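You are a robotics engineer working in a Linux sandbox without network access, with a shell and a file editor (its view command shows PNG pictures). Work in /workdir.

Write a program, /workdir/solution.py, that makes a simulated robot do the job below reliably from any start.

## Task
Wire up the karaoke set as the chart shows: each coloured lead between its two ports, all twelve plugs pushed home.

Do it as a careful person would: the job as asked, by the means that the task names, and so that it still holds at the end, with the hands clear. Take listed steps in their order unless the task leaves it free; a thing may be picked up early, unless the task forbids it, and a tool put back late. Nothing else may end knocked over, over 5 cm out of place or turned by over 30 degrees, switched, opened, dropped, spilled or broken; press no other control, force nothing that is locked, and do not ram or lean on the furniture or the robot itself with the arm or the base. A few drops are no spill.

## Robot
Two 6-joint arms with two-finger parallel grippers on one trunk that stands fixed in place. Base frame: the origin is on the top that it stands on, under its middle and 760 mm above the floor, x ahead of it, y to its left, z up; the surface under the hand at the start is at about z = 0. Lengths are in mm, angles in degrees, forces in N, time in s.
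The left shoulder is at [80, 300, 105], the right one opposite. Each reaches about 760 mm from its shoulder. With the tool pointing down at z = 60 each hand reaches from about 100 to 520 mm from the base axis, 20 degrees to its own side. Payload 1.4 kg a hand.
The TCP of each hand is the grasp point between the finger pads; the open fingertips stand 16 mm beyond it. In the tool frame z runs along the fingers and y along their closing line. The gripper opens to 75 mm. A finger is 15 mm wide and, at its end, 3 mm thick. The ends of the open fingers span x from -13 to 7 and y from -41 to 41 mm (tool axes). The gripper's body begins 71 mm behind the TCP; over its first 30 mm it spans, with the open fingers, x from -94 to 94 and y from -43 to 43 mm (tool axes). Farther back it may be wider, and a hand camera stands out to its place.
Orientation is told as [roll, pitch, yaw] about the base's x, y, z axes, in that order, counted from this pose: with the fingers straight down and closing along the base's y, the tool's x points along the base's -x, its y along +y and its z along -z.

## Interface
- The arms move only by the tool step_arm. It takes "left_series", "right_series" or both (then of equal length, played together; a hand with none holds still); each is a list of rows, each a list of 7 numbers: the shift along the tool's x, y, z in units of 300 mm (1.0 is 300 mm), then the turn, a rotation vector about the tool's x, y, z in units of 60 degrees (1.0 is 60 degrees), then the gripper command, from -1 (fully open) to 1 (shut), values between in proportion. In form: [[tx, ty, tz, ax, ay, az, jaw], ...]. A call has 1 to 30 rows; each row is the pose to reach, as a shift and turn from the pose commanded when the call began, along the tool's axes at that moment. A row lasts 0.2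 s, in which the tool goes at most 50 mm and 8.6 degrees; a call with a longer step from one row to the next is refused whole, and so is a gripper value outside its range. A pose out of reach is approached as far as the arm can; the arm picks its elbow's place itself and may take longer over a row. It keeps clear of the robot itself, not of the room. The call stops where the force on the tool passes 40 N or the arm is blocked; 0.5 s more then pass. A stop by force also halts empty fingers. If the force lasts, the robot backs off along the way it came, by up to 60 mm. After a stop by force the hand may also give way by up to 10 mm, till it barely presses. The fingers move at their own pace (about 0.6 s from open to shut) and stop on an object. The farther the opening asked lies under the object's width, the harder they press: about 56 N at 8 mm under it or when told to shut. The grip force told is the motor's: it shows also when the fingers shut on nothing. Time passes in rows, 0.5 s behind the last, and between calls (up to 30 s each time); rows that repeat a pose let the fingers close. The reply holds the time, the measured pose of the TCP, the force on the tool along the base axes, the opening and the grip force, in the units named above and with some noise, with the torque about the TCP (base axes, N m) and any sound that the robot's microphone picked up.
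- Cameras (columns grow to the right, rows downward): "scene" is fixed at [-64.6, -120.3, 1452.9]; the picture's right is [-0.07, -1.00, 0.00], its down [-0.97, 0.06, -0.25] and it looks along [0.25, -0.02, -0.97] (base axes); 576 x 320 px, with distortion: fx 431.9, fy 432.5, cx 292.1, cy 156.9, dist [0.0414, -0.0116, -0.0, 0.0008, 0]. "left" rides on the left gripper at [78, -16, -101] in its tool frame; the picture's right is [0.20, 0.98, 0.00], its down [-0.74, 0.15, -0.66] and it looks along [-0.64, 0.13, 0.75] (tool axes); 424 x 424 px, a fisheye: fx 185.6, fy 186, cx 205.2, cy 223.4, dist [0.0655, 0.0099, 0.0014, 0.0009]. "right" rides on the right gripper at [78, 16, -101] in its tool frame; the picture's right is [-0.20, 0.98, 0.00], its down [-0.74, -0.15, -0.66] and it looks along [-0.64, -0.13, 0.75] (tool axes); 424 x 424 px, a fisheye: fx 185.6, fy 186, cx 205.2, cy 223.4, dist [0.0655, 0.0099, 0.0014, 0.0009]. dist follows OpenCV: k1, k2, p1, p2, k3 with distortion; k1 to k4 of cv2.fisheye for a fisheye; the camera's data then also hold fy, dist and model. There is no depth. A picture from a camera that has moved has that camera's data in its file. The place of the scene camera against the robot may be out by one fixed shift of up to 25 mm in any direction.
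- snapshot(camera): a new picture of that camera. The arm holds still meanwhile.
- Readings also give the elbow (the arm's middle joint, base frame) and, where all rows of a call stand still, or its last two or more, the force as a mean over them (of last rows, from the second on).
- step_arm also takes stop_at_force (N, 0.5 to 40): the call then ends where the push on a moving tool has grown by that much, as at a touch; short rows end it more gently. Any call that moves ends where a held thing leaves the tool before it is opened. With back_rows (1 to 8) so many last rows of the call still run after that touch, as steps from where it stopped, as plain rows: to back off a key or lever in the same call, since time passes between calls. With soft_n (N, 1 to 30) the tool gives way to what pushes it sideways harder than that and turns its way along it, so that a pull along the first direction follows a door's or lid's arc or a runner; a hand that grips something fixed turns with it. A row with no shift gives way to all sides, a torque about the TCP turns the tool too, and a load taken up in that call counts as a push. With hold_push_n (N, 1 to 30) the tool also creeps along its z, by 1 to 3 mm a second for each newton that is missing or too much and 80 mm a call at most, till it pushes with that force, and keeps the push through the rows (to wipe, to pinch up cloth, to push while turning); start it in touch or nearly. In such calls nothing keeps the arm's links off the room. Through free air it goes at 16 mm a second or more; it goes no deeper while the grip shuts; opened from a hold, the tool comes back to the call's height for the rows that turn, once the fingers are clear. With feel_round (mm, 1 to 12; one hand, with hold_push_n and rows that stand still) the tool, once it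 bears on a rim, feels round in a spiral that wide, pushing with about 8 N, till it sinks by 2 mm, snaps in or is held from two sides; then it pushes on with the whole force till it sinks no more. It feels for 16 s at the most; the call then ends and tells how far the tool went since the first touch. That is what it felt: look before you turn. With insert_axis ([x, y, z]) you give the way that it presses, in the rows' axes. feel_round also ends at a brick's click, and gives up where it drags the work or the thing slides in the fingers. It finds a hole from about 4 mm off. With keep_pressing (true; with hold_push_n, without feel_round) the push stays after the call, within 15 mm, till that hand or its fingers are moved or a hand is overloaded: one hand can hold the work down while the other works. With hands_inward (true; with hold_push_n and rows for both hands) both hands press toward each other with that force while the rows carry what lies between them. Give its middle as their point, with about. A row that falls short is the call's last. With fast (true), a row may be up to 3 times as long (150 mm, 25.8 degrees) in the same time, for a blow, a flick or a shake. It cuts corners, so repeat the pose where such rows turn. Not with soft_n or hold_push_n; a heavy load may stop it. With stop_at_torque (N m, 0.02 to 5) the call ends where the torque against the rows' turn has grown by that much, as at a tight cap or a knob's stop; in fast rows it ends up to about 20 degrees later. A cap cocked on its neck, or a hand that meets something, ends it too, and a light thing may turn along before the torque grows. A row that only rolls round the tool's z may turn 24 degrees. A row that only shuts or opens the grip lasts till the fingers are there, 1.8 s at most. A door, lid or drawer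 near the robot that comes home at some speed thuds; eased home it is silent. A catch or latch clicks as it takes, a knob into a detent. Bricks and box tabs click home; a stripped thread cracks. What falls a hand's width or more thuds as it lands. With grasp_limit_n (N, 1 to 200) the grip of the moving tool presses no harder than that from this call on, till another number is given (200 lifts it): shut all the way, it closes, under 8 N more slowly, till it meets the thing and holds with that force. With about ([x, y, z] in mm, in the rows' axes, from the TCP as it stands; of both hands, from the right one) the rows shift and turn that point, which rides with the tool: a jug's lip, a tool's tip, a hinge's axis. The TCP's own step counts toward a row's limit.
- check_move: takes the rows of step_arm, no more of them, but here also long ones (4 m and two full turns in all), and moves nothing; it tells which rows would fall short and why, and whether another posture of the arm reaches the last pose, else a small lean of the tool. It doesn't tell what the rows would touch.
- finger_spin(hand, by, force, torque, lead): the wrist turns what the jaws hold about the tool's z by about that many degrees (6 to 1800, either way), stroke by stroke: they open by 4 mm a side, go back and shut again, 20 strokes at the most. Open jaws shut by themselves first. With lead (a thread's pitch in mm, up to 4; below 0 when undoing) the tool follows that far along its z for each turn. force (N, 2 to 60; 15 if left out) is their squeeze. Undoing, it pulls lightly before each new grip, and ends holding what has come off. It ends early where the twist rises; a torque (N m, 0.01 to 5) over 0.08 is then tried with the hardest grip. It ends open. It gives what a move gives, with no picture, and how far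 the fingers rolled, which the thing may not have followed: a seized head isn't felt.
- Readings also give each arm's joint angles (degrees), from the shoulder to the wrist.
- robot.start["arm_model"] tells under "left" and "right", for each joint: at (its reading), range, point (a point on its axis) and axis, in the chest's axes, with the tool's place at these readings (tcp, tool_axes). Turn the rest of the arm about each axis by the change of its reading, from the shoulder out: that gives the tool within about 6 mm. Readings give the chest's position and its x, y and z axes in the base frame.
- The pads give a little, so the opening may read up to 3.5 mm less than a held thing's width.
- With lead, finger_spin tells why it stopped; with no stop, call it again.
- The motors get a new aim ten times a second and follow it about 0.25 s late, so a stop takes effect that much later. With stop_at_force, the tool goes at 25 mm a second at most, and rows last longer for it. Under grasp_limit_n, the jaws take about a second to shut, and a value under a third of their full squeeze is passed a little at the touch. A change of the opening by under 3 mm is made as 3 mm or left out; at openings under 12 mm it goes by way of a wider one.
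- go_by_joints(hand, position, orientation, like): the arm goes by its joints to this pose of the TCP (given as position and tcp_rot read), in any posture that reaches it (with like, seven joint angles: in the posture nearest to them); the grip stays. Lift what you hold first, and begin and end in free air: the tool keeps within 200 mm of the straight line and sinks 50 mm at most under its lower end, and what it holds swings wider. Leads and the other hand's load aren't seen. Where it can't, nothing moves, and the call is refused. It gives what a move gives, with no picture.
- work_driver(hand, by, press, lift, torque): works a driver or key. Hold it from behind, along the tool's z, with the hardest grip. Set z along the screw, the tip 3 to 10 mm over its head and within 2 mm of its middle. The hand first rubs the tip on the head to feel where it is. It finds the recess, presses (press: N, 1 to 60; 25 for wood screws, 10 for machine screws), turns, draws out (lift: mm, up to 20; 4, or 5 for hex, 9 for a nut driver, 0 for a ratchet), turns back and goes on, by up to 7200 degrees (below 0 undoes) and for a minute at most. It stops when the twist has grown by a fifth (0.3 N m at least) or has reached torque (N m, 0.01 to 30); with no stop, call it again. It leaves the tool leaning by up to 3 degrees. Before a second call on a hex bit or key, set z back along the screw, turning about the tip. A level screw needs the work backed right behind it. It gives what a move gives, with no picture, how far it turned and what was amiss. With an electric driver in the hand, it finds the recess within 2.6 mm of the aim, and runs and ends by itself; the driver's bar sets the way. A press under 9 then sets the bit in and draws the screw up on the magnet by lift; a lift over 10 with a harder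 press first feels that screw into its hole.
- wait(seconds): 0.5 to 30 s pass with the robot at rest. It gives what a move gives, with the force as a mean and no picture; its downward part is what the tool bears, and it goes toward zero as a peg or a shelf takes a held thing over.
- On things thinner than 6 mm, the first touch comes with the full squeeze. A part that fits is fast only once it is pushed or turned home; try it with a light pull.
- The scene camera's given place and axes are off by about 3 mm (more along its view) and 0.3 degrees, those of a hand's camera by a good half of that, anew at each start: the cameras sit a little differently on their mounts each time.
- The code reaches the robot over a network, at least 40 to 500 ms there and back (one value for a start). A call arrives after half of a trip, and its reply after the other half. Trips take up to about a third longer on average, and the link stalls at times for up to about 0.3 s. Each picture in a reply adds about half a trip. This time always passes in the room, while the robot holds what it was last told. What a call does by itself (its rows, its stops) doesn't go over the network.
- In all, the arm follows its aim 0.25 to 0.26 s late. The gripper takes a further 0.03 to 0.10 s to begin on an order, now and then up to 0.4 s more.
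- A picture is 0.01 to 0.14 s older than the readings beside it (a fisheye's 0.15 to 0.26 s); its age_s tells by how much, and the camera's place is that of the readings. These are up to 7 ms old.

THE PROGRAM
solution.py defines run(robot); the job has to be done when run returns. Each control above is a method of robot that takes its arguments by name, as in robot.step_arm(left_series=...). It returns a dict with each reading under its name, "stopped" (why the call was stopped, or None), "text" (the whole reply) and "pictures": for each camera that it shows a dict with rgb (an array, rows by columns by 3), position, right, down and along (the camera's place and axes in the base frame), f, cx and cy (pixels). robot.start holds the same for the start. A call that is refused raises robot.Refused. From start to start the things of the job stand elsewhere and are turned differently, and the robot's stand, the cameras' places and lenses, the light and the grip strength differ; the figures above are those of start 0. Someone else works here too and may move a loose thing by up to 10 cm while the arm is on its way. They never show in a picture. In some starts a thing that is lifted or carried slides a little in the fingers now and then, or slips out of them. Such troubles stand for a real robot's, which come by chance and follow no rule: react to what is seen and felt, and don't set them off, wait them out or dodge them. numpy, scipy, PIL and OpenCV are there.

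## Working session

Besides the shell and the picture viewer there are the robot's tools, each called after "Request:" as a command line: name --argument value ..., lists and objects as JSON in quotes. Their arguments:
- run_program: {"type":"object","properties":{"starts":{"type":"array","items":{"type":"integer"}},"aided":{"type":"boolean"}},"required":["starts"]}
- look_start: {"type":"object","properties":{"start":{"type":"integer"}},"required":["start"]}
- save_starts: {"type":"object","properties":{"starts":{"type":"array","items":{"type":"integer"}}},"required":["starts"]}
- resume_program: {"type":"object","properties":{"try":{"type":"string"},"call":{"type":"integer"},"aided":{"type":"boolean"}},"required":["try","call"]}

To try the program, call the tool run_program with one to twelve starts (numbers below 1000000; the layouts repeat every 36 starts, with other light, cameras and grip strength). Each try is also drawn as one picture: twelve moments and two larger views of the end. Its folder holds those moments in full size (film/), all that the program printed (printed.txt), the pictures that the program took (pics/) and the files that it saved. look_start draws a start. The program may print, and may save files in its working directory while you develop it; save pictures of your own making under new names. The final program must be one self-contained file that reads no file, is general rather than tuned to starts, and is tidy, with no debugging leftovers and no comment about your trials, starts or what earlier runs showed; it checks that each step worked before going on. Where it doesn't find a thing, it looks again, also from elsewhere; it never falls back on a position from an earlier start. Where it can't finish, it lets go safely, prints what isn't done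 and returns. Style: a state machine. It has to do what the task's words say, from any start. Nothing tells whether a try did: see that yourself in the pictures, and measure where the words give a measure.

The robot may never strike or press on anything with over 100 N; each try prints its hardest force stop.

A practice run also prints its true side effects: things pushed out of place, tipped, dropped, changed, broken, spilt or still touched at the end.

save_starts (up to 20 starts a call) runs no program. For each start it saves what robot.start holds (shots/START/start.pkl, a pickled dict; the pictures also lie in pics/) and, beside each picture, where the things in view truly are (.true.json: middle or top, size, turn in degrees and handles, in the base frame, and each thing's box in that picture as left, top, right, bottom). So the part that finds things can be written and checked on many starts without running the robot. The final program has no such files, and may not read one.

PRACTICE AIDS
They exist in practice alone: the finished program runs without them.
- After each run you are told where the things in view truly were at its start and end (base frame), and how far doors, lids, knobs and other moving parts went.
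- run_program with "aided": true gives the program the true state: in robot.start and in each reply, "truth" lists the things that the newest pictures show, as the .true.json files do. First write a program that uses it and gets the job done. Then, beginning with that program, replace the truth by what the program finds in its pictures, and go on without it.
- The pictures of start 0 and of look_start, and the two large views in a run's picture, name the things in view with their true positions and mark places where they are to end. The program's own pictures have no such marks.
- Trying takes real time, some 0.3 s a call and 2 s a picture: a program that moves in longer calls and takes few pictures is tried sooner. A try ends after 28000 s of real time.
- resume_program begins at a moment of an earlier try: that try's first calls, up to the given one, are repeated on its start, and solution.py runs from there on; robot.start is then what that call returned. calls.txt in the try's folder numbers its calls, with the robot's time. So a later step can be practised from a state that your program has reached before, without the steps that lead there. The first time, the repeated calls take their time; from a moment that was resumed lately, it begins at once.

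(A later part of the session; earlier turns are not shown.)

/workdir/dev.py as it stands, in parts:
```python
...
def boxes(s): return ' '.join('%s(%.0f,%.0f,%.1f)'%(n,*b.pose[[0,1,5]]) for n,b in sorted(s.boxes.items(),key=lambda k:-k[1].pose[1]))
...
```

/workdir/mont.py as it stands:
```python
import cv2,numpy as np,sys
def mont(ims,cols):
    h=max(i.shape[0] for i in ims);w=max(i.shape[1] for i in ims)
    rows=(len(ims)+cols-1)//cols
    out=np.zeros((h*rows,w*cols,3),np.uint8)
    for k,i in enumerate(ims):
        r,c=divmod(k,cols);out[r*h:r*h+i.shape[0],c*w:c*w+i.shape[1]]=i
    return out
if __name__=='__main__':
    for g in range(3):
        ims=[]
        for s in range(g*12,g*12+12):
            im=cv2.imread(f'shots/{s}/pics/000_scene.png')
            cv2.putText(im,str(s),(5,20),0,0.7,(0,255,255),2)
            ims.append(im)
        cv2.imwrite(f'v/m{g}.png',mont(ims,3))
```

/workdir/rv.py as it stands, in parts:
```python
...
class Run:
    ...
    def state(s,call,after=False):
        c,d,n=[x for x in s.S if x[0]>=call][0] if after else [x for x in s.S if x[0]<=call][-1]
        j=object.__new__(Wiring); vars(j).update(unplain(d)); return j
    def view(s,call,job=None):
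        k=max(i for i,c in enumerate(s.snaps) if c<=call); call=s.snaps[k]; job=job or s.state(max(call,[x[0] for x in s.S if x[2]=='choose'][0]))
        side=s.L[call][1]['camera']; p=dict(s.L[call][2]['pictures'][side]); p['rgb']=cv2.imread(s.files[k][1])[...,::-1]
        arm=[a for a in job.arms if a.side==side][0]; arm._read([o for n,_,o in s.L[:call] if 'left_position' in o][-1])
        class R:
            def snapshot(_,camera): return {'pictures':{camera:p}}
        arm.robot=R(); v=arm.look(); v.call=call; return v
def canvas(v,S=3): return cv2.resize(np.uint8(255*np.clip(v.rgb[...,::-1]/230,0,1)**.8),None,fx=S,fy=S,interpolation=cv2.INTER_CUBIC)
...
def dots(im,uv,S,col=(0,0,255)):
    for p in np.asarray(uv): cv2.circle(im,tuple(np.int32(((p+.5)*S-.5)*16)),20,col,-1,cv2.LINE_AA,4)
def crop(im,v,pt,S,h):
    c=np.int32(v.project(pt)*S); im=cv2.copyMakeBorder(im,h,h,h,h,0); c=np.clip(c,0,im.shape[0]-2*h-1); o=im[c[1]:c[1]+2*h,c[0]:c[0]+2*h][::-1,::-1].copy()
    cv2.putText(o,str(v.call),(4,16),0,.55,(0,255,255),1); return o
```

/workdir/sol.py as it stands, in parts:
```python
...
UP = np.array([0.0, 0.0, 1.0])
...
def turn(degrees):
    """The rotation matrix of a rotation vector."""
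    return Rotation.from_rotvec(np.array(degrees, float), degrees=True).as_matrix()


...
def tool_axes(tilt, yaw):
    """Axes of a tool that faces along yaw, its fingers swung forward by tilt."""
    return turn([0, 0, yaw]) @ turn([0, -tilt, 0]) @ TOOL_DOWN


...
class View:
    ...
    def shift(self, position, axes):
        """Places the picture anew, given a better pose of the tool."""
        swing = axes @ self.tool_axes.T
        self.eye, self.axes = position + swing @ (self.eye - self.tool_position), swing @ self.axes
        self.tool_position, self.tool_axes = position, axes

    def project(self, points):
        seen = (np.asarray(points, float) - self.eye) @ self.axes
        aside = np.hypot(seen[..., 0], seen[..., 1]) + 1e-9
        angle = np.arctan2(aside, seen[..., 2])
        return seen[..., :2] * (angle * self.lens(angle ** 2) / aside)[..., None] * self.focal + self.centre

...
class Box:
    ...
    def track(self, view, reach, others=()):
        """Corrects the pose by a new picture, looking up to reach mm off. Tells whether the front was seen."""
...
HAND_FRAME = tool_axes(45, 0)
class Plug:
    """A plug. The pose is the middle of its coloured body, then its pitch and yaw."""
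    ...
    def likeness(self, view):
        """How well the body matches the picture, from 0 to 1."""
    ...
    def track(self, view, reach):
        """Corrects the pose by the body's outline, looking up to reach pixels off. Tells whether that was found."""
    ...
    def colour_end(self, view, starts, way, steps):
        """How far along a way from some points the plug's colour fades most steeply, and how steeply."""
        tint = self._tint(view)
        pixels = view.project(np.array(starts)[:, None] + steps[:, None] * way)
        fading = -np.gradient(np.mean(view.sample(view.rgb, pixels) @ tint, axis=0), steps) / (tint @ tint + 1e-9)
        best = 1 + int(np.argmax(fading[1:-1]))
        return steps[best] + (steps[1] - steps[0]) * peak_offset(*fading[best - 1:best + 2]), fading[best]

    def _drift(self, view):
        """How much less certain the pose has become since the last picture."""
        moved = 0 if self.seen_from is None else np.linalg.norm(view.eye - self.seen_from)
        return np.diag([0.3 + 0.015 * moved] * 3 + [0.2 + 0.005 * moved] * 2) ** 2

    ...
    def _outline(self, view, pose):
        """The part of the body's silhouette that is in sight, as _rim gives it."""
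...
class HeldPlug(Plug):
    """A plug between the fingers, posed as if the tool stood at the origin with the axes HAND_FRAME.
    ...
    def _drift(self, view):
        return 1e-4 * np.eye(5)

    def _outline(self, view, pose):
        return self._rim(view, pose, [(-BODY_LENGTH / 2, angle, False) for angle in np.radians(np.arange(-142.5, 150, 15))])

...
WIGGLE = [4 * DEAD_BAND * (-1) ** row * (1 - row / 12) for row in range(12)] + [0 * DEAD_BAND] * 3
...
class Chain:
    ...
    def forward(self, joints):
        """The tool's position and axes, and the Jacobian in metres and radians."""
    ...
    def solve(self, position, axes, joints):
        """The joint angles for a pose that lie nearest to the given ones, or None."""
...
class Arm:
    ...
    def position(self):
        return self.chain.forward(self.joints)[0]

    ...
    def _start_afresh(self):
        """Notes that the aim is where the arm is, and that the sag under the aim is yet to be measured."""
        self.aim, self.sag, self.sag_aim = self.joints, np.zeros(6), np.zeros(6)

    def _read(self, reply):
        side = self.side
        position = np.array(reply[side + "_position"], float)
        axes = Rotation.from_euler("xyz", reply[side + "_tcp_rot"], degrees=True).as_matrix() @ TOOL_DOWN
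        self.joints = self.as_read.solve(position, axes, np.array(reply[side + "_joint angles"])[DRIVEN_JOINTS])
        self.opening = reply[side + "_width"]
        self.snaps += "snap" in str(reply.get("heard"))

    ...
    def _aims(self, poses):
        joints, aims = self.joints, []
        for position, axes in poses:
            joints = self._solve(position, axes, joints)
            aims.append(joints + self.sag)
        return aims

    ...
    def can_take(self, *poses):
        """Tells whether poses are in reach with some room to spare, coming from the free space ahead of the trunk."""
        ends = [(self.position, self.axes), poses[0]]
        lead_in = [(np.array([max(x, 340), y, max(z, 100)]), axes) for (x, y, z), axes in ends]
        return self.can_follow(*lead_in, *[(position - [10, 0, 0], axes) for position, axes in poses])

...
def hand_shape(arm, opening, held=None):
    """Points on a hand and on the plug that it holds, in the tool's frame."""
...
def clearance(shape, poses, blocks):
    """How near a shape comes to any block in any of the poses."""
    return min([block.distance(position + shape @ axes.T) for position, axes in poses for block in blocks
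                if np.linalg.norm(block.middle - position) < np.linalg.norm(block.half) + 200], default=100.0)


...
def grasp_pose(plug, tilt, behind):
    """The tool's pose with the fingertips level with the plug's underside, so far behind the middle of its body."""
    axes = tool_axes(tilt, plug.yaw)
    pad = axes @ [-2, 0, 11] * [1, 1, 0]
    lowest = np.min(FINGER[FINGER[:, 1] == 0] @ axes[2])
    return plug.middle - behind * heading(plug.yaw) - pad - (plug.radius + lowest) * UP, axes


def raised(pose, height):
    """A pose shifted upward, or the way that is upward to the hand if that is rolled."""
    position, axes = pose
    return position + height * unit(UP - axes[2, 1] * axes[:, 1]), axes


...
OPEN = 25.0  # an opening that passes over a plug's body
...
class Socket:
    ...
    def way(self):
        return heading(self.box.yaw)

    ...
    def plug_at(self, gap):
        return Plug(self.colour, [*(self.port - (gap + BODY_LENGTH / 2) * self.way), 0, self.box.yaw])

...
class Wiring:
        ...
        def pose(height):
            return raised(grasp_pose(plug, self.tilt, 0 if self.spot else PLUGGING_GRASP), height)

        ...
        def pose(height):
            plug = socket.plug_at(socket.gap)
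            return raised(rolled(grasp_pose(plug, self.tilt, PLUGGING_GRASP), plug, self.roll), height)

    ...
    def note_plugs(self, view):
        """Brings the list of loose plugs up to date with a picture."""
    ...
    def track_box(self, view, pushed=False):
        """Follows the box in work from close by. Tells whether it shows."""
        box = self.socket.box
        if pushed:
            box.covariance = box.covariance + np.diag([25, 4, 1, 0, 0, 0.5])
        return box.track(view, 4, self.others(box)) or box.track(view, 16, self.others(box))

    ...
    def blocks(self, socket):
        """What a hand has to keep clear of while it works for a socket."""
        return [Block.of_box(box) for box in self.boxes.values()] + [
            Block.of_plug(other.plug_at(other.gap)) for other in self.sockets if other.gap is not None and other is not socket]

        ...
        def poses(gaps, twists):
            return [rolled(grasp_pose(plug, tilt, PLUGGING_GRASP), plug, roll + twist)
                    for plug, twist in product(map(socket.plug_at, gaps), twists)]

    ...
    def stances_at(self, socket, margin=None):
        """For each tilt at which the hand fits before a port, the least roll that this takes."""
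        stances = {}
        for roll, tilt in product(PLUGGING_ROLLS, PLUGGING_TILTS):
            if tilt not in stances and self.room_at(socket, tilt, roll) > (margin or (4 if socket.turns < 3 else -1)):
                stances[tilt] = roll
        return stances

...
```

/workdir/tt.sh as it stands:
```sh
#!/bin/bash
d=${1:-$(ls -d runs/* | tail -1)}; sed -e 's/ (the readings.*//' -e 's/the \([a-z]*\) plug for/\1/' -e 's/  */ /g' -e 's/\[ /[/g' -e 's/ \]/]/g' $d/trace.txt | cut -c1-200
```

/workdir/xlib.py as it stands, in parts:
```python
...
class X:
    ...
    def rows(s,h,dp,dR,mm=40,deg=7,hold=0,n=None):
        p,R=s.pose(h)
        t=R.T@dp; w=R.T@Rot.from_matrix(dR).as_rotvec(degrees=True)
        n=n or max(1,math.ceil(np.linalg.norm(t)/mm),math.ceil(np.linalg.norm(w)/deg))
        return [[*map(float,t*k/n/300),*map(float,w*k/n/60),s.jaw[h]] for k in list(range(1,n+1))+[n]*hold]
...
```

```bash
cd /workdir && cat > t13.py <<'EOF'
from rv import *
np.set_printoptions(precision=2)
def moves(name):
    R=Run(name); j=R.state(40); A={a.side:a for a in j.arms}; cmd={}
    st=lambda c:[x[2] for x in R.S if x[0]<c][-1]
    for s,a in A.items(): a._read(R.L[0][2]); a._start_afresh()
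    for c,(n,k,o) in enumerate(R.L):
        if n!='step_arm': continue
        side=list(k)[0].split('_')[0]; a=A[side]; rows=np.array(k[side+'_series']); p,ax,_=a.as_read.forward(a.aim); aims=[]
        for r in rows[-6:]: a.aim=a.as_read.solve(p+ax@r[:3]*300,ax@turn(r[3:6]*60),a.aim); aims.append(a.aim)
        a._read(o)
        if o['stopped']: a._start_afresh(); continue
        wig=len(aims)==6 and np.abs(aims[-4]-aims[-1]-WIGGLE[11]).max()<.01
        yield c,st(c),a,wig,len(rows),o
if __name__=='__main__':
  import sys
  for c,s,a,wig,n,o in moves(sys.argv[1]):
    if s=='enter' and int(sys.argv[2])<c<int(sys.argv[3]): print(c,wig,n,a.joints.round(),a.aim-a.joints,a.position.round(1))
EOF
python3 t13.py 035_start18 600 640;  python3 t13.py 035_start18 180 204; python3 t13.py 035_start0 50 68;  python3 t13.py 035_start0 290 310
```

```text
621 True 17 [ 30. -35. 160.   7. 113.  19.] [ 0.27 -0.01 -0.04 -0.21  0.48  0.22] [ 304.3 -219.4   38.4]
623 True 17 [ 28. -31. 156.   9. 111.  19.] [-0.06 -0.14  0.09 -0.22  0.09 -0.08] [ 311.6 -217.2   40.8]
625 True 17 [ 30. -34. 160.   5. 113.  19.] [ 0.04 -0.14  0.16 -0.29  0.05 -0.08] [ 310.9 -218.4   40.4]
627 True 17 [ 29. -32. 158.   7. 111.  19.] [-0.02 -0.27  0.17 -0.16  0.12  0.03] [ 311.4 -217.6   39.9]
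629 True 16 [ 27. -30. 156.   9. 110.  19.] [ 0.   -0.05  0.08 -0.17  0.15  0.02] [ 314.4 -218.2   40.4]
631 True 16 [ 29. -33. 160.   3. 113.  19.] [-0.13 -0.07  0.   -0.37 -0.01 -0.13] [ 316.4 -217.3   43.4]
633 True 18 [ 28. -31. 157.   6. 111.  19.] [-0.28 -0.12 -0.53 -3.6   0.78 -0.15] [ 317.5 -217.6   41.5]
635 True 17 [ 27. -30. 156.   7. 110.  18.] [-0.34  0.26 -1.05 -5.22  1.58 -0.07] [ 317.9 -218.    42.3]
637 True 17 [ 26. -29. 154.   9. 109.  18.] [-0.31  0.07 -1.07 -7.24  2.26  0.06] [ 318.5 -218.3   43.1]
639 True 19 [ 29. -32. 159.   3. 112.  18.] [-0.18 -0.46 -0.35 -2.07  0.38 -0.13] [ 317.3 -219.6   40.1]
190 True 17 [ 26. -11. 145.   1. 106.  15.] [ 0.04 -0.29  0.12 -0.28 -0.02  0.06] [371.1 188.8  34.6]
192 True 17 [ 26. -11. 145.   0. 106.  15.] [ 0.02 -0.06 -0.03 -0.17  0.36  0.28] [374.3 186.4  36.7]
194 True 17 [ 26. -11. 145.  -0. 106.  15.] [ 0.11  0.12  0.13 -0.43  0.42  0.08] [374.5 186.6  37.5]
196 True 17 [ 26. -11. 144.   0. 106.  15.] [ 0.   -0.15  0.23 -0.41  0.21 -0.04] [374.3 187.   36.3]
198 True 16 [ 26. -10. 144.   0. 106.  14.] [ 0.14 -0.28  0.15 -0.2   0.21  0.11] [377.6 187.7  35.6]
200 True 16 [ 26. -10. 144.  -1. 106.  14.] [-0.05 -0.07 -0.02 -0.47  0.14  0.01] [381.3 185.9  39.9]
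54 True 17 [ 50.  11. 121.  12. 125.  37.] [ 0.08 -0.04 -0.08 -0.15  0.02  0.04] [371.5  46.4  36.9]
56 True 17 [ 50.  11. 121.  11. 125.  36.] [-0.13  0.06  0.04 -0.42 -0.06 -0.1 ] [374.3  43.2  38.4]
58 True 17 [ 50.  11. 121.  11. 124.  36.] [ 0.05 -0.08  0.06 -0.53  0.06 -0.06] [375.1  44.7  37. ]
60 True 17 [ 50.  11. 121.  11. 124.  36.] [-0.06 -0.09 -0.07 -0.17 -0.05 -0.04] [375.1  43.6  37.8]
62 True 16 [ 49.  11. 121.  11. 124.  35.] [ 0.01 -0.07 -0.01 -0.3   0.04  0.05] [378.1  44.3  37.5]
64 True 16 [ 49.  11. 121.  10. 124.  35.] [ 0.1  -0.28  0.04 -0.54  0.34  0.1 ] [381.8  43.6  39. ]
66 True 18 [ 48.  12. 120.   9. 124.  35.] [-0.09 -0.73 -0.54 -1.45  1.5   0.14] [389.   44.1  37.9]
296 True 17 [-11. -19. 152.  -3.  82.  -8.] [ 0.05 -0.13 -0.1  -0.04 -0.26  0.14] [ 371.2 -339.1   38.9]
298 True 17 [-10. -17. 151.  -2.  82.  -8.] [-0.13 -0.14 -0.04 -0.24 -0.19  0.13] [ 376.1 -336.7   38.1]
300 True 17 [-10. -18. 151.  -3.  82.  -8.] [-0.22  0.06 -0.21  0.03 -0.45 -0.03] [ 376.5 -337.4   38.5]
302 True 17 [-10. -17. 151.  -3.  82.  -8.] [-0.02 -0.18 -0.04 -0.02  0.01  0.02] [ 377.3 -337.3   38. ]
304 True 16 [-10. -17. 151.  -4.  82.  -8.] [ 0.08 -0.08 -0.32  0.06 -0.11  0.22] [ 378.3 -338.5   37. ]
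306 True 16 [-10. -17. 150.  -4.  82.  -8.] [-0.32 -0.08 -0.11 -0.11 -0.47  0.02] [ 383.3 -338.2   42.3]
308 True 18 [-10. -16. 150.  -5.  82.  -8.] [-0.   -0.63 -0.96 -2.85 -0.77  0.02] [ 386.2 -337.4   38.5]
```

```bash
cd /workdir && ./tt.sh runs/035_start18 | awk '($1>=186 && $1<=204) || ($1>=614 && $1<=660)' | cut -c1-135 | sed 's/box.*held/held/; s/ f .*//' ; cat > t14.py <<'EOF'
from rv import *
import sys
R=Run(sys.argv[1]); ims=[]
for c in map(int,sys.argv[2:]):
    j=R.state(c); v=R.view(c,j); h=j.held or R.state(c,True).held; h.guided=True; h.track(v,4); v.shift(np.zeros(3),HAND_FRAME); S=8; im=canvas(v,S)
    a,o,t=h._outline(v,h.pose); dots(im,v.project(h.middle+a[:,None]*h.axis+o),S)
    dots(im,v.project([h.rear+[32,0,h.radius+d] for d in (-4,-2,0,2)]),S,(0,255,0)); ims.append(crop(im,v,h.middle+[0,0,4],S,150))
    print(c,h.colour_end(v,[h.rear+[32,aside,h.radius] for aside in (-1.5,0,1.5)],UP,np.arange(-9,5,.25)))
cv2.imwrite('v/a.png',mont(ims,4))
EOF
python3 t14.py 035_start18 614 620 622 624 626 628 630 632 189 191 197 201
```

```text
 189 gap 14.7 side 1.4 up -22.2 held [1.3 -9.4 -1.9 -0.]
 189 ENTER blue LEFT IN left
 191 gap 6.9 side -1.8 up 2.2 held [1. -9.3 -2. -0.]
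 193 gap 3.2 side 1.0 up -0.5 held [1. -9.1 -2.3 -0.]
 195 gap 2.4 side 0.7 up -1.5 held [0.9 -9.5 -2. -0.]
 197 gap 2.7 side -0.0 up -0.2 held [0.9 -9.2 -1.8 -0.]
 199 gap -1.6 side -1.4 up 1.2 P[0] held [1.1 -9.7 -1.9 -0.]
 201 gap -5.7 side 1.3 up -4.6 P[1 0 0] held [0.9 -9.5 -1.7 -0.]
 201 PUSH blue LEFT IN left
 203 gap -4.9 side 0.4 up -0.6 T6.0 held [1.6 -10.7 -6.3 1.4]
 614 CARRY purple MIXER MUSIC L right
 620 gap 15.1 side -0.6 up -15.2 held [0. -12.5 -6.8 -0.]
 620 ENTER purple MIXER MUSIC L right
 622 gap 9.5 side 1.2 up -0.7 held [0. -10.8 -3. -0.]
 624 gap 2.9 side -0.7 up 2.6 held [-0.2 -12. -7.3 0.]
 626 gap 2.8 side 0.5 up -2.4 held [-0. -11.4 -4.9 0.]
 628 gap 2.9 side -0.8 up -1.5 held [0.2 -10.8 -2.8 -0.]
 630 gap 0.3 side 0.1 up 3.2 P[0] held [0.2 -12.3 -7.2 -0.]
 632 gap -2.6 side 0.1 up -6.0 P[1 0 0] held [-0.1 -11.5 -4.8 0.]
 634 gap -2.6 side -0.9 up -2.5 P[3.5 0. 0.] held [-0.1 -11.1 -3.5 0.]
 636 gap -2.5 side -0.9 up -3.1 P[5 0 0] held [-0.2 -10.6 -2.1 0.]
 638 gap -2.4 side -1.0 up 1.9 P[6.5 0. 0.] held [-0.2 -12.4 -7.3 0.]
 640 gap -2.9 side 1.3 up -1.7 P[2 0 0] held [-0. -11.5 -4.6 0.]
 642 gap -2.7 side 1.4 up -2.2 P[3.5 0. 0.] held [-0.3 -10.9 -2.6 0.]
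 644 gap -2.3 side 1.1 up -2.5 P[5 0 0] held [-0.2 -10.8 -1.6 0.]
 646 gap -2.4 side 1.1 up 1.9 P[6.5 0. 0.] held [-0.3 -11.9 -6.3 0.]
 648 gap -2.6 side 1.3 up -2.2 P[3 0 0] held [-0.2 -11.5 -4.2 0.]
 650 gap -2.7 side 1.3 up -1.8 P[3.5 0. 0.] held [-0.1 -11. -1.9 0.]
 652 gap -2.5 side 1.3 up 2.3 P[5 0 0] held [0.2 -12.3 -6.8 -0.]
 654 gap -2.7 side 1.4 up -3.4 P[6.5 0. 0.] held [-0. -11.3 -3.7 0.]
 656 gap -2.5 side 1.5 up -2.4 P[3.5 0. 1.4] held [0.1 -10.9 -2.1 -0.]
 658 gap -2.9 side 1.6 up -3.1 P[3.5 0. 1.4] held [-0.1 -10.7 -1.2 0.]
 660 gap -2.6 side 1.6 up 1.4 P[5. 0. 1.4] held [-0.3 -12. -6.3 0.]
614 (np.float64(-1.187737545623894), np.float64(0.3603895564224982))
620 (np.float64(-6.076498864586877), np.float64(0.3795801182184334))
622 (np.float64(0.7152353256550288), np.float64(0.31710485401881633))
624 (np.float64(-6.239918326297206), np.float64(0.33741325514147774))
626 (np.float64(-1.0009108628096417), np.float64(0.46538845354992864))
628 (np.float64(-0.015690269379558218), np.float64(0.3251899294156849))
630 (np.float64(-6.1697229273224545), np.float64(0.31415464291350725))
632 (np.float64(-1.483120868689474), np.float64(0.34132251239505085))
189 (np.float64(-0.6457568987117732), np.float64(0.32932100423526417))
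191 (np.float64(-0.9096321348790398), np.float64(0.3040740090220007))
197 (np.float64(-0.6143946522348803), np.float64(0.34998114841907524))
201 (np.float64(-0.5492839722983271), np.float64(0.257788906659955))
```

View /workdir/v/a.png

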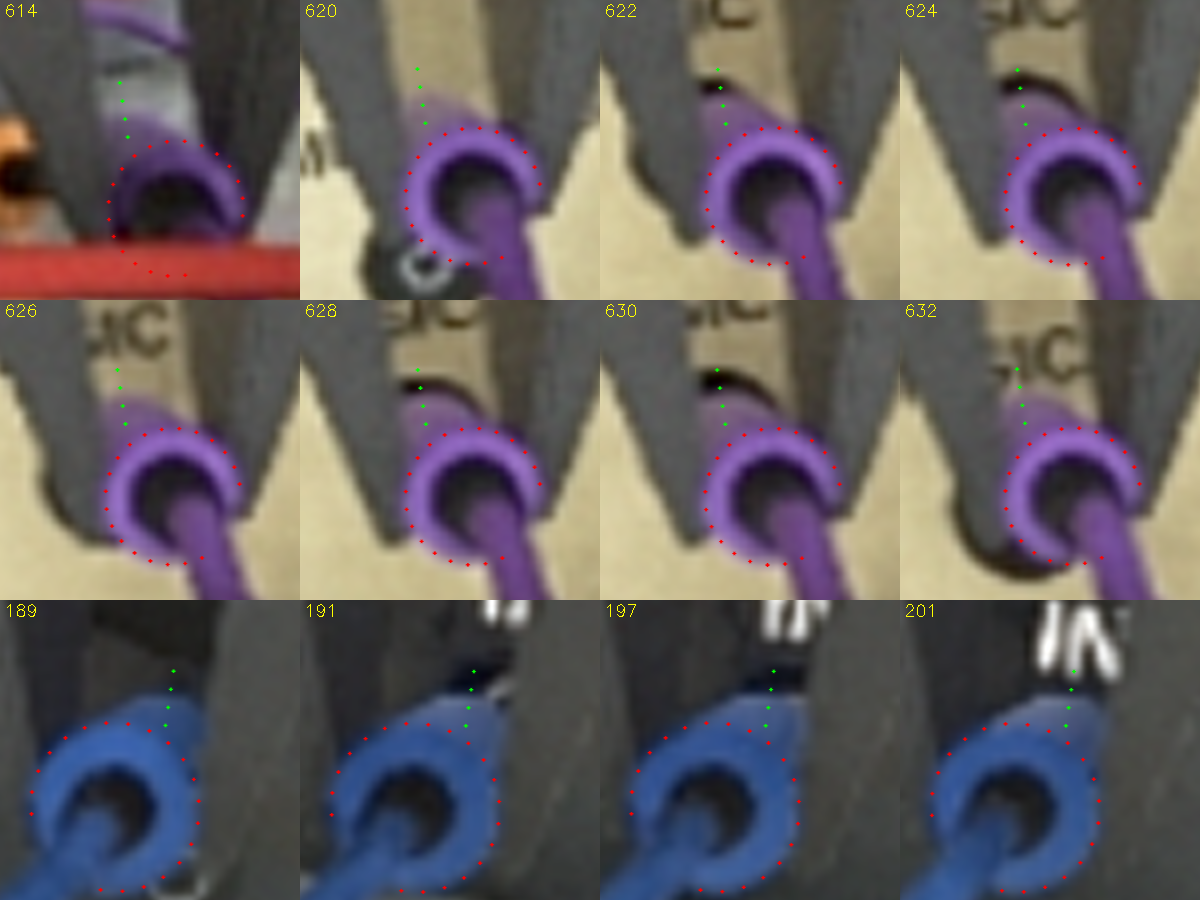

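```bash
cd /workdir && cat > t15.py <<'EOF'
from rv import *
import sys
out=[]
for name in sys.argv[1:]:
    R=Run(name); S=R.S
    for i,(c,d,n) in enumerate(S):
        if n!='carry' or S[i+2][2]!='push': continue
        j=R.state(c); s=j.socket; plug=j.plug
        g=[k for k in range(c,0,-1) if R.L[k][0]=='step_arm'][1]; j.arm._read(R.L[g][2]); h=HeldPlug(plug,j.arm.position,j.arm.axes); prior=h.pose[3]; h.guided=True
        s.box=R.state(S[i+1][0]).socket.box; j.boxes[s.box.name]=s.box
        rows=[]; pics=[]
        for k in [k for k in R.snaps if c<=k<=S[i+3][0]]:
            v=R.view(k,j); ok=h.track(v,6 if k==c else 4); w=copy.copy(v); w.shift(np.zeros(3),HAND_FRAME)
            top=h.rear+h.radius*UP; r0=-(w.eye[2]-top[2])/(top[0]-w.eye[0])*32
            rise,sh=h.colour_end(w,[top+[32,a,0] for a in (-1.5,0,1.5)],UP,np.arange(r0+2,5,.25))
            port=np.full(3,np.nan); tb=False
            if k>=S[i+1][0]:
                j.held=h; tb=j.track_box(v,k>S[i+2][0]-3); port=HAND_FRAME@v.tool_axes.T@(s.port-v.tool_position)
            rows.append([k,ok,*h.rear,rise,sh,*port,tb,k>=S[i+2][0]])
        rows=np.array(rows,float); out.append((name,str(s),h.colour,h.pin,prior,rows))
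        A=rows[rows[:,11]==0]; B=rows[rows[:,11]==1]; way=B[:,7:10]-B[:,2:5]
        print(name[-2:],c,h.colour,s.box.name,'prior %.1f'%prior,'rim',np.degrees(A[:7,5]/32),'hole pitch',np.degrees(way[:4,2]/way[:4,0]),'yaw',np.degrees(way[:4,1]/way[:4,0]),'sd %.2f %.2f'%tuple(A[1:,3:5].std(0)),flush=True)
pickle.dump(out,open('pitch.pkl','wb'))
EOF
python3 t15.py 035_start0 035_start18
```

```text
t0 47 green MICS prior -1.4 rim [-2.  -3.3 -2.2 -2.9 -1.6 -2.9 -1.4] hole pitch [-3.  -3.8 -4.1 -4.7] yaw [0.  0.4 0.  0.1] sd 0.24 0.14
t0 129 yellow MICS prior -1.7 rim [-3.8 -3.1 -3.2 -1.7 -1.7 -1.6 -2.7] hole pitch [-3.5 -6.1 -5.3 -5.5] yaw [ 0.7  0.5 -0.1  0.1] sd 0.09 0.22
t0 237 blue LEFT prior -1.7 rim [-4.  -2.7 -2.  -2.3 -1.3 -2.6 -1.5] hole pitch [-4.1 -5.8 -7.3 -7.7] yaw [-0.4 -0.2 -0.1  0. ] sd 0.12 0.17
t0 289 purple MUSIC prior -1.6 rim [-4.4 -3.6 -3.7 -3.4 -3.9 -2.7 -3.4] hole pitch [-4.5 -7.6 -6.5] yaw [0.1 0.  6.8] sd 0.16 0.23
t0 350 red MUSIC prior -1.7 rim [-2.7 -1.6 -1.3 -1.4 -1.5 -1.6 -1.2] hole pitch [-2.7 -2.5 -2.8 -2.4] yaw [0.3 0.7 0.5 0.5] sd 0.19 0.20
t0 400 orange RIGHT prior -1.6 rim [-1.9 -1.5 -1.7 -2.6 -1.7 -1.3 -1.4] hole pitch [-2.5 -3.1 -3.7 -4.1] yaw [-0.4 -0.4 -0.4 -0.4] sd 0.17 0.16
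t0 452 red MIXER prior -1.7 rim [-3.5 -2.8 -2.9 -2.4 -2.8 -2.7 -1.7] hole pitch [-3.5 -5.3 -5.6 -5.7] yaw [-0.1 -0.2  0.  -0.3] sd 0.17 0.16
t0 526 yellow MIXER prior -1.6 rim [-4.  -3.6 -2.3 -1.  -2.4 -3.  -2.9] hole pitch [-3.3 -7.1 -5.4 -5.5] yaw [-0.3 -0.4 -0.7 -0.7] sd 0.17 0.41
t0 571 green MIXER prior -1.5 rim [-4.7 -3.6 -2.6 -2.5 -1.5 -1.5 -2.3] hole pitch [-3.2 -4.5 -5.1 -5.1] yaw [-0.8 -0.6 -0.6 -0.9] sd 0.14 0.18
t0 726 orange MIXER prior -1.8 rim [-2.8 -1.8 -2.2 -2.9 -1.8 -1.5 -1.4] hole pitch [-3.1 -4.9 -6.8 -5.8] yaw [-0.8 -0.9 -1.2 -1. ] sd 0.08 0.17
t0 803 purple MIXER prior -1.6 rim [-3.  -2.9 -2.3 -0.8 -2.1 -3.4 -0.6] hole pitch [-2.3 -2.7 -2.8 -2.3] yaw [0.7 0.7 0.7 0.7] sd 0.18 0.18
t0 847 blue MIXER prior -1.5 rim [-2.9 -3.  -2.7 -2.1 -1.4 -1.6 -2.1] hole pitch [-2.6 -2.6 -3.  -2.9] yaw [1.2 0.2 1.3 0.9] sd 0.21 0.27
18 75 green MICS prior -1.2 rim [-2.  -2.  -1.9 -2.3 -0.8 -2.  -2.1] hole pitch [-2.1 -1.6 -2.2 -2.7] yaw [ 0.2  0.   0.1 -0.2] sd 0.25 0.17
18 183 blue LEFT prior -1.1 rim [-2.3 -1.2 -0.8 -1.6 -1.8 -1.  -1.2] hole pitch [-6.  -9.  -5.8 -6. ] yaw [2.9 3.  1.9 1.3] sd 0.14 0.22
18 266 purple MUSIC prior -1.3 rim [-3.1 -1.2 -1.7 -1.2 -1.2 -1.3 -1. ] hole pitch [-1.8 -1.9 -2.4] yaw [ 0.1 -0.1 -0.1] sd 0.15 0.15
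18 316 red MUSIC prior -0.9 rim [-0.6 -0.4 -0.5 -0.8 -0.9 -0.7 -0.7] hole pitch [-1.7 -1.4 -1.5 -1.9] yaw [ 0.2 -0.   0.1 -0.3] sd 0.16 0.10
18 394 red MIXER prior -1.3 rim [-2.7 -1.2 -1.3 -2.5 -1.5 -1.1 -2.1] hole pitch [-0.4 -1.9 -1.8 -1.7] yaw [0.1 0.1 0.1 0.1] sd 0.17 0.17
18 464 yellow MIXER prior -1.5 rim [-6.6 -2.8 -2.5 -3.7 -1.2 -1.9 -1.3] hole pitch [-2.4 -2.4 -2.5 -2.6] yaw [-0.1 -0.4 -0.5 -0.6] sd 0.13 0.19
18 614 purple MIXER prior -1.3 rim [-2.5 -1.2 -1.2  1.3  1.7 -1.9 -0.3] hole pitch [-5.9 -8.5 -8.5 -8.5] yaw [ 0.1 -0.1 -0.1  0.1] sd 0.16 0.37
18 762 yellow MICS prior -1.4 rim [-3.5 -3.  -3.4 -1.9 -1.7 -1.9 -1.9] hole pitch [-2.9 -4.1 -4.6 -4.5] yaw [0.2 0.3 0.3 0.6] sd 0.12 0.13
18 845 blue LEFT prior -1.2 rim [-1.9 -1.5 -1.7 -1.5 -1.5 -1.6 -1.8] hole pitch [-2.9 -3.5 -4.1 -4.7] yaw [0.6 0.7 0.6 0.5] sd 0.18 0.15
18 962 green MIXER prior -1.0 rim [       -1.4 -10979565.3        -2.7        -3.   -2665397.9  -5084761.8        -2.8] hole pitch [-2.7 -3.5 -4.5 -5. ] yaw [-0.3 -0.2 -0.6 -0.3] sd 0.17 0.13
```

```bash
cd /workdir && cat > t16.py <<'EOF'
from rv import *
R=Run('035_start18'); j=R.state(375); a=j.arms[1]; print(a.chain.limits.T, a.chain.pivots.round(), a.chain.rest.round(), a.position, sep='\n')
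def J(pose):
    y=math.degrees(math.atan2(pose[0][1]+300,pose[0][0]-80))
    return a.chain.solve(*pose,np.array([y,10,100,45,90,y*.8]))
for xy in ((222,-668),(284,-668),(300,-700),(330,-630)):
  p=Plug('orange',[*xy,7.5,0,0]); print(xy)
  for tilt in (-30,-15,0,20,35,46):
    print('  ',tilt,*[None if q is None else q.round() for q in [J(raised(grasp_pose(p,tilt,8),h)) for h in (0,45,90)]])
print(R.L[378][2]['text'][:400])
EOF
python3 t16.py
```

```text
[[-148.  -88.    2.  -88.    2. -118.]
 [ 173.  118.  175.   88.  178.  118.]]
[[  65. -300.   59.]
 [  85. -300.  100.]
 [ 201. -299.  338.]
 [ 452. -297.  357.]
 [ 490. -297.  282.]
 [ 450. -297.  247.]]
[ 1. 25. 75. 79. 90. -0.]
[ 402.5 -453.2  114.6]
(222, -668)
   -30 [-53.  54.  61.  83. 115. -49.] [-53.  53.  53.  92. 115. -49.] [-53.  54.  40. 104. 115. -49.]
   -15 [-57.  43.  74.  70. 104. -57.] [-57.  41.  66.  79. 104. -57.] [-57.  42.  55.  90. 104. -57.]
   0 [-62.  34.  84.  60.  91. -63.] [-62.  32.  77.  70.  91. -63.] [-62.  32.  66.  80.  91. -63.]
   20 [-70.  26.  95.  50.  73. -70.] [-70.  24.  88.  60.  73. -70.] [-70.  24.  78.  70.  73. -70.]
   35 [-77.  23. 101.  44.  58. -75.] [-77.  21.  94.  54.  58. -75.] [-77.  20.  86.  64.  58. -75.]
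   46 [-82.  24. 105.  41.  46. -79.] [-82.  20.  99.  51.  46. -79.] [-82.  19.  90.  61.  46. -79.]
(284, -668)
   -30 None None None
   -15 [-51.  54.  54.  80. 103. -50.] [-51.  55.  42.  91. 103. -50.] None
   0 [-55.  42.  71.  66.  91. -56.] [-55.  41.  62.  75.  91. -56.] [-55.  43.  49.  87.  91. -56.]
   20 [-62.  31.  88.  50.  74. -62.] [-62.  29.  80.  60.  74. -62.] [-62.  29.  70.  70.  74. -62.]
   35 [-68.  26.  98.  40.  59. -65.] [-68.  23.  91.  49.  59. -65.] [-68.  23.  82.  59.  59. -65.]
   46 [-72.  25. 104.  33.  48. -67.] [-72.  21.  98.  42.  48. -67.] [-72.  20.  90.  52.  48. -67.]
(300, -700)
   -30 None None None
   -15 None None None
   0 [-56.  52.  52.  74.  91. -56.] [-56.  54.  38.  86.  91. -56.] None
   20 [-62.  39.  74.  55.  74. -62.] [-62.  38.  66.  65.  74. -62.] [-62.  40.  53.  77.  74. -62.]
   35 [-68.  34.  86.  44.  59. -65.] [-68.  32.  79.  53.  59. -65.] [-68.  31.  69.  63.  59. -65.]
   46 [-72.  32.  93.  36.  48. -66.] [-72.  29.  87.  45.  48. -66.] [-72.  28.  78.  55.  48. -66.]
(330, -630)
   -30 None None None
   -15 [-43.  56.  50.  84. 101. -43.] [-43.  57.  37.  95. 101. -43.] None
   0 [-47.  42.  72.  66.  91. -48.] [-47.  41.  63.  75.  91. -48.] [-47.  43.  49.  87.  91. -48.]
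   20 [-54.  28.  92.  46.  75. -53.] [-54.  26.  84.  56.  75. -53.] [-54.  26.  74.  66.  75. -53.]
   35 [-60.  22. 104.  33.  62. -56.] [-60.  19.  97.  43.  62. -56.] [-60.  18.  89.  52.  62. -56.]
   46 [-64.  20. 112.  23.  51. -56.] [-64.  16. 106.  32.  51. -56.] [-64.  14.  98.  42.  51. -56.]
taken
```

```bash
cd /workdir && cat >> rv.py <<'EOF'
class Fake:
    class Refused(Exception): pass
    n=0
    def check_move(s,**k): s.n+=1; return {'text':'ok'}
EOF
cat > t16.py <<'EOF'
from rv import *
R=Run('035_start18'); j=R.state(375); v=R.view(378,j); a=j.arm; a.robot=Fake(); j.note_plugs(v); print(j.plug.pose,j.in_the_way,j.stances_at(j.socket),j.socket.turns,[(n,b.pose[[0,1,5]]) for n,b in j.boxes.items()])
for c in (376,377,378): print(R.L[c][0],R.L[c][2]['text'][:300])
for t in (46,42,20,0):
    pose=grasp_pose(j.plug,t,8); poses=[raised(pose,h) for h in (45,22,0)]
    print(t,clearance(hand_shape(a,OPEN),poses,j.blocks(j.socket)),a.can_take(*poses),a.position)
    try: a._aims([(np.array([max(x, 340), y, max(z, 100)]), axes) for (x, y, z), axes in [(a.position, a.axes), poses[0]]])
    except Trouble as e: print(e)
EOF
python3 t16.py
```

```text
[ 218.9 -668.4    7.7    0.4   -2.6] False {46: 0} 1 [('LEFT', array([452.8, 183.6,   0.9])), ('MICS', array([424.9,  31.2,  -1. ])), ('MIXER', array([ 360.7, -199.2,    0.3])), ('RIGHT', array([ 465.5, -578.7,  -10.9])), ('MUSIC', array([ 459.6, -422.6,   -0.6]))]
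check_move every row is in reach
step_arm clock: 686.5
left_position: [290.2, 301.6, 203.8]
left_tcp_rot: [1.7, -45.2, -1.6]
left_wrist_force: [-0.5, 0.9, -1.0]
left_mean force: [-0.14, -0.4, -0.03]
left_moment: [-0.02, -0.04, 0.01]
left_width: 24.8
left_finger_force: 0.1
left_joint angles: [0.4, -38.4, 0.0, 120.7, 52.5, 90.9, -0.8]
left_el
snapshot taken
46 226.7232391530681 False [ 272.9 -669.1  136.1]
the right arm cannot reach [ 340. -669.  136.]
42 218.89987293861174 False [ 272.9 -669.1  136.1]
the right arm cannot reach [ 340. -669.  136.]
20 178.91016771583782 False [ 272.9 -669.1  136.1]
the right arm cannot reach [ 340. -669.  136.]
0 123.00522890316955 False [ 272.9 -669.1  136.1]
the right arm cannot reach [ 340. -669.  136.]
```

```bash
cd /workdir && cat > t17.py <<'EOF'
from rv import *
import sys
R=Run(sys.argv[1]); ims=[]
for c in map(int,sys.argv[2:]):
    j=R.state(c); v=R.view(c,j); p=j.plug or j.socket.plug_at(0); S=4; im=canvas(v,S)
    a,o,t=p._outline(v,p.pose)
    if len(a): dots(im,v.project(p.middle+a[:,None]*p.axis+o),S)
    ims.append(crop(im,v,p.middle,S,200)); print(c,p.pose,'%.2f'%p.likeness(v),copy.copy(p).track(v,6))
cv2.imwrite('v/a.png',mont(ims,3))
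EOF
python3 t17.py 035_start18 538 542 895 250 1040 1050; ./tt.sh runs/035_start18 | awk '$1>1000' | grep LOCATE | head -5
```

```text
538 [ 273.  -175.6    7.3   -0.5    3.9] 1.00 True
542 [ 272.4 -175.6    7.9    0.4    4.5] 0.50 False
895 [ 271.4 -174.8    7.5    0.2    5.7] 0.58 False
250 [268.5 182.6   4.9  -5.  -17.1] 0.41 False
1040 [339.8 -66.    7.6  -0.4  57.9] 0.75 True
1050 [339.7 -64.    7.   -0.4  55.7] 1.00 True
1035 LOCATE orange MIXER OUT R right
1039 LOCATE blue MIXER OUT L right
1043 LOCATE orange MIXER OUT R right
1047 LOCATE blue MIXER OUT L right
1051 LOCATE orange RIGHT IN right
```

View /workdir/v/a.png

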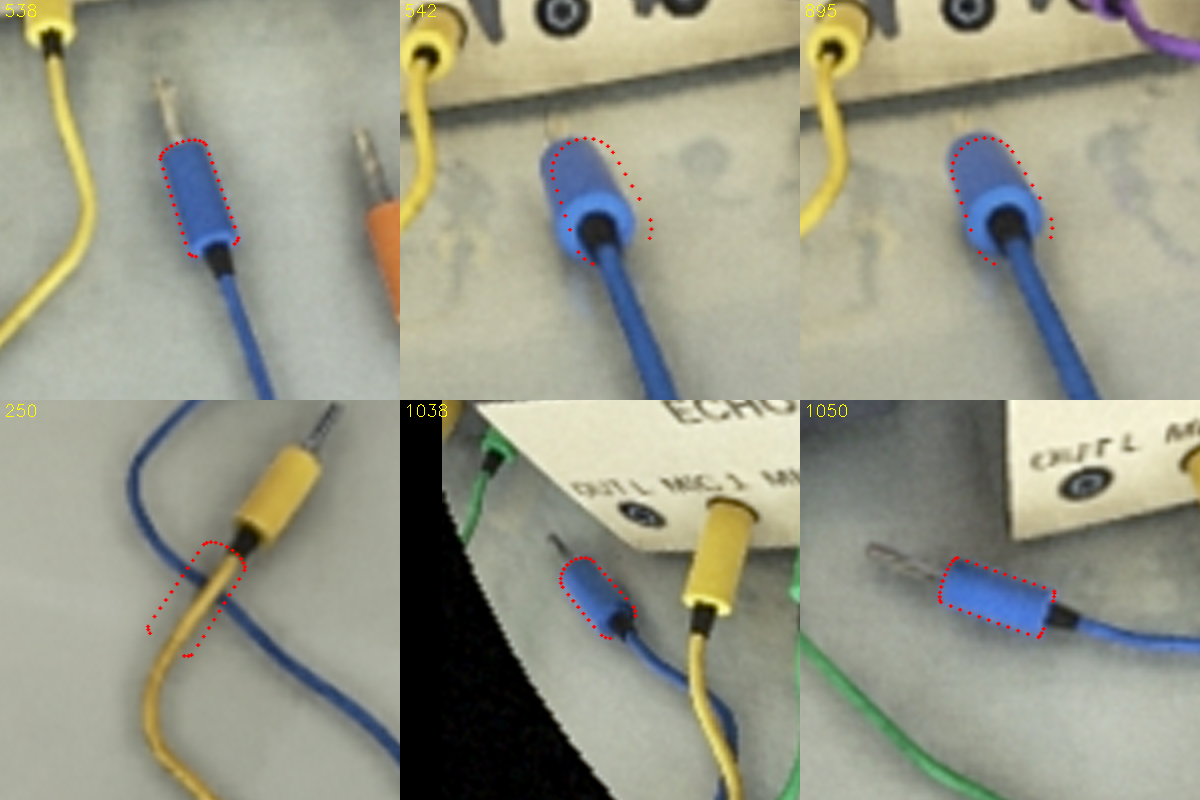

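```bash
cd /workdir && cat > t18.py <<'EOF'
from rv import *
import sol,sys
rf=sol.robust_fit
def dbg(m,p,s):
    o=rf(m,p,s); print('   n',len(o[2]),'good',(np.abs(o[2])<2.5).sum(),o[0]); return o
sol.robust_fit=dbg
R=Run('035_start18')
for c in (542,895):
    j=R.state(c); v=R.view(c,j); p=j.plug; print(p.pose,np.sqrt(np.diag(p.covariance)),np.sqrt(np.diag(p._drift(v))),len(p._outline(v,p.pose)[0]))
    print(copy.copy(p).track(v,6)); print(copy.copy(p).track(v,9))
    q=Plug(p.colour,p.pose); print(q.track(v,6))
EOF
python3 t18.py
```

```text
[ 272.4 -175.6    7.9    0.4    4.5] [0.7 0.1 1.4 1.1 0.4] [2.6 2.6 2.6 1.  1. ] 26
   n 19 good 17 [ 273.7 -172.7    8.1   -2.7    5.6   -0.4]
   n 12 good 11 [ 273.4 -172.6    8.1   -0.6    5.2   -0.4]
   n 16 good 15 [ 273.9 -172.7    7.9    1.1    5.5   -0.5]
False
   n 19 good 17 [ 273.7 -172.7    8.1   -2.7    5.6   -0.4]
   n 12 good 11 [ 273.4 -172.6    8.1   -0.6    5.2   -0.4]
   n 16 good 15 [ 273.9 -172.7    7.9    1.1    5.5   -0.5]
False
   n 19 good 17 [ 275.3 -172.7    7.3   -2.4    6.    -0.3]
   n 13 good 13 [ 273.1 -172.8    8.6   -0.     4.1   -0.2]
   n 13 good 13 [ 273.7 -173.     8.3   -1.2    3.9   -0.2]
False
[ 271.4 -174.8    7.5    0.2    5.7] [0.6 0.1 1.4 1.1 0.4] [2.6 2.6 2.6 1.  1. ] 26
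   n 14 good 12 [ 273.6 -173.7    8.2    0.4    5.6   -0.5]
   n 15 good 15 [ 273.2 -173.6    8.5   -1.3    6.1   -0.4]
   n 13 good 13 [ 273.5 -173.4    8.5   -1.     6.5   -0.5]
False
   n 14 good 12 [ 273.6 -173.7    8.2    0.4    5.6   -0.5]
   n 15 good 15 [ 273.2 -173.6    8.5   -1.3    6.1   -0.4]
   n 13 good 13 [ 273.5 -173.4    8.5   -1.     6.5   -0.5]
False
   n 14 good 12 [ 275.6 -173.7    7.3    0.8    5.6   -0.4]
   n 15 good 15 [ 275.4 -173.7    7.5   -0.6    5.9   -0.3]
   n 14 good 14 [ 276.3 -173.5    6.9   -0.4    6.6   -0.4]
False
```

```bash
cd /workdir && cat > t18.py <<'EOF'
from rv import *
for name,side,cs in (('035_start0','right',(501,502,504,505,506,508,509)),('032','left',(1211,1213,1214,1216,1217))):
  R=Run(name)
  for c in cs:
    n,k,o=R.L[c]
    if n=='step_arm': print(c,len(list(k.values())[0]),[o[side+'_'+x] for x in('position','tcp_rot','wrist_force','moment','width','joint angles')],o['stopped'] and o['stopped'][:50]); 
    if n=='step_arm' and o['stopped']: print((np.array(list(k.values())[0])[:6]*[300,300,300,60,60,60,1]))
j=Run('035_start0').state(502); print(j.boxes['MIXER'].pose,j.spot.pose,grasp_pose(j.spot,20,0)[0])
EOF
python3 t18.py; ls runs/035_start0/film | head -20
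```

```text
501 1 [[240.1, -113.8, 21.5], [0.9, -22.4, 5.3], [-0.1, -1.1, 2.6], [-0.05, -0.02, 0.0], 13.6, [48.9, -6.7, 0.0, 134.9, 34.5, 104.5, 41.2]] None
502 3 [[238.1, -117.0, 27.9], [0.0, -21.5, 5.6], [0.8, -1.4, -1.7], [-0.01, 0.01, 0.01], 13.4, [48.8, -7.1, 0.0, 133.5, 37.5, 104.5, 41.1]] None
504 9 [[263.1, -149.7, 64.0], [0.3, -22.0, -1.6], [-0.4, -0.1, 0.5], [-0.03, -0.02, -0.01], 13.4, [39.5, -11.3, 0.0, 128.5, 45.7, 104.0, 38.9]] None
505 18 [[263.4, -153.1, 27.2], [0.5, -21.8, -1.6], [-0.4, -0.7, -1.2], [0.0, 0.05, 0.0], 13.4, [38.7, -8.9, 0.0, 135.4, 36.3, 103.5, 38.1]] None
506 17 [[264.4, -152.5, 21.4], [0.7, -22.3, -1.7], [0.5, 0.1, 0.8], [0.01, -0.03, -0.02], 13.4, [38.8, -8.5, 0.0, 136.5, 34.2, 103.7, 38.2]] stopped in row 4 (right hand): the force on the to
[[ 1.6  0.1  4.3 -0.  -0.1  0.   1. ]
 [ 3.1  0.2  8.7 -0.  -0.3  0.1  1. ]
 [ 4.5 -1.   8.5  1.1  0.3 -0.1  1. ]
 [ 1.8  1.3  8.8 -1.1 -0.9  0.2  1. ]
 [ 4.3 -0.8  8.5  1.   0.2 -0.1  1. ]
 [ 2.1  1.1  8.8 -0.9 -0.8  0.2  1. ]]
508 8 [[263.7, -152.7, 63.5], [0.4, -21.9, -1.6], [-0.2, -0.1, 0.6], [-0.02, -0.01, 0.02], 13.4, [38.8, -11.6, 0.0, 128.8, 45.5, 103.6, 38.3]] None
509 18 [[263.3, -153.1, 25.5], [0.3, -21.8, -1.6], [0.5, 0.1, -1.1], [0.0, -0.04, 0.0], 13.4, [38.7, -8.7, 0.0, 135.6, 36.0, 103.6, 38.2]] None
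1211 1 [[214.0, 324.9, 17.0], [0.5, 13.9, 1.4], [0.9, 1.0, 5.9], [-0.02, -0.11, 0.0], 13.6, [-6.1, 4.0, 0.0, 130.4, 59.3, 91.6, -4.6]] None
1214 11 [[310.0, 308.4, 60.8], [0.2, 13.6, -1.1], [2.0, 0.3, 0.5], [0.0, 0.02, 0.03], 13.6, [-1.1, 19.2, 0.0, 100.8, 73.6, 90.8, -2.1]] stopped in row 9 (left hand): the arm was blocked;
[[-18.7   0.8 -14.1  -0.    0.1  -0.    1. ]
 [-37.5   1.7 -28.1  -0.1   0.2  -0.1   1. ]
 [-56.3   2.5 -42.2  -0.1   0.3  -0.2   1. ]
 [-75.1   3.4 -56.3  -0.2   0.4  -0.2   1. ]
 [-75.1   3.4 -56.3  -0.2   0.4  -0.2   1. ]
 [-80.5 -11.9 -57.7  -0.5   0.2   1.7   1. ]]
1216 7 [[309.9, 307.2, 60.8], [0.2, 13.6, -1.1], [0.4, 3.2, 0.6], [-0.03, 0.04, -0.02], 13.6, [-0.8, 19.2, 0.0, 100.7, 73.6, 90.7, -1.9]] None
1217 18 [[327.3, 309.7, 41.1], [0.4, 7.9, -0.6], [-0.4, 0.8, 0.7], [-0.03, 0.03, 0.02], 13.6, [-1.3, 18.9, 0.0, 103.8, 65.2, 90.7, -1.9]] stopped in row 4 (left hand): the arm was blocked;
[[ -4.3  -0.   17.9   0.   -0.    0.    1. ]
 [ -8.6  -0.   35.7   0.   -0.    0.    1. ]
 [ -8.6  -0.   35.7   0.   -0.    0.    1. ]
 [ -5.2  -0.2  34.9  -1.2   2.3  -0.2   1. ]
 [-11.7   0.2  36.3   1.   -2.1   0.2   1. ]
 [ -5.8  -0.2  35.1  -1.    1.9  -0.2   1. ]]
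[ 350.1 -145.3   30.2    0.     0.6    0.4] [ 270.  -155.5    7.5    0.     0. ] [ 264.4 -155.5   18.2]
00_0s.png
01_52s.png
02_108s.png
03_165s.png
04_264s.png
05_417s.png
06_637s.png
07_834s.png
08_1039s.png
09_1222s.png
10_1506s.png
11_1778s.png
```

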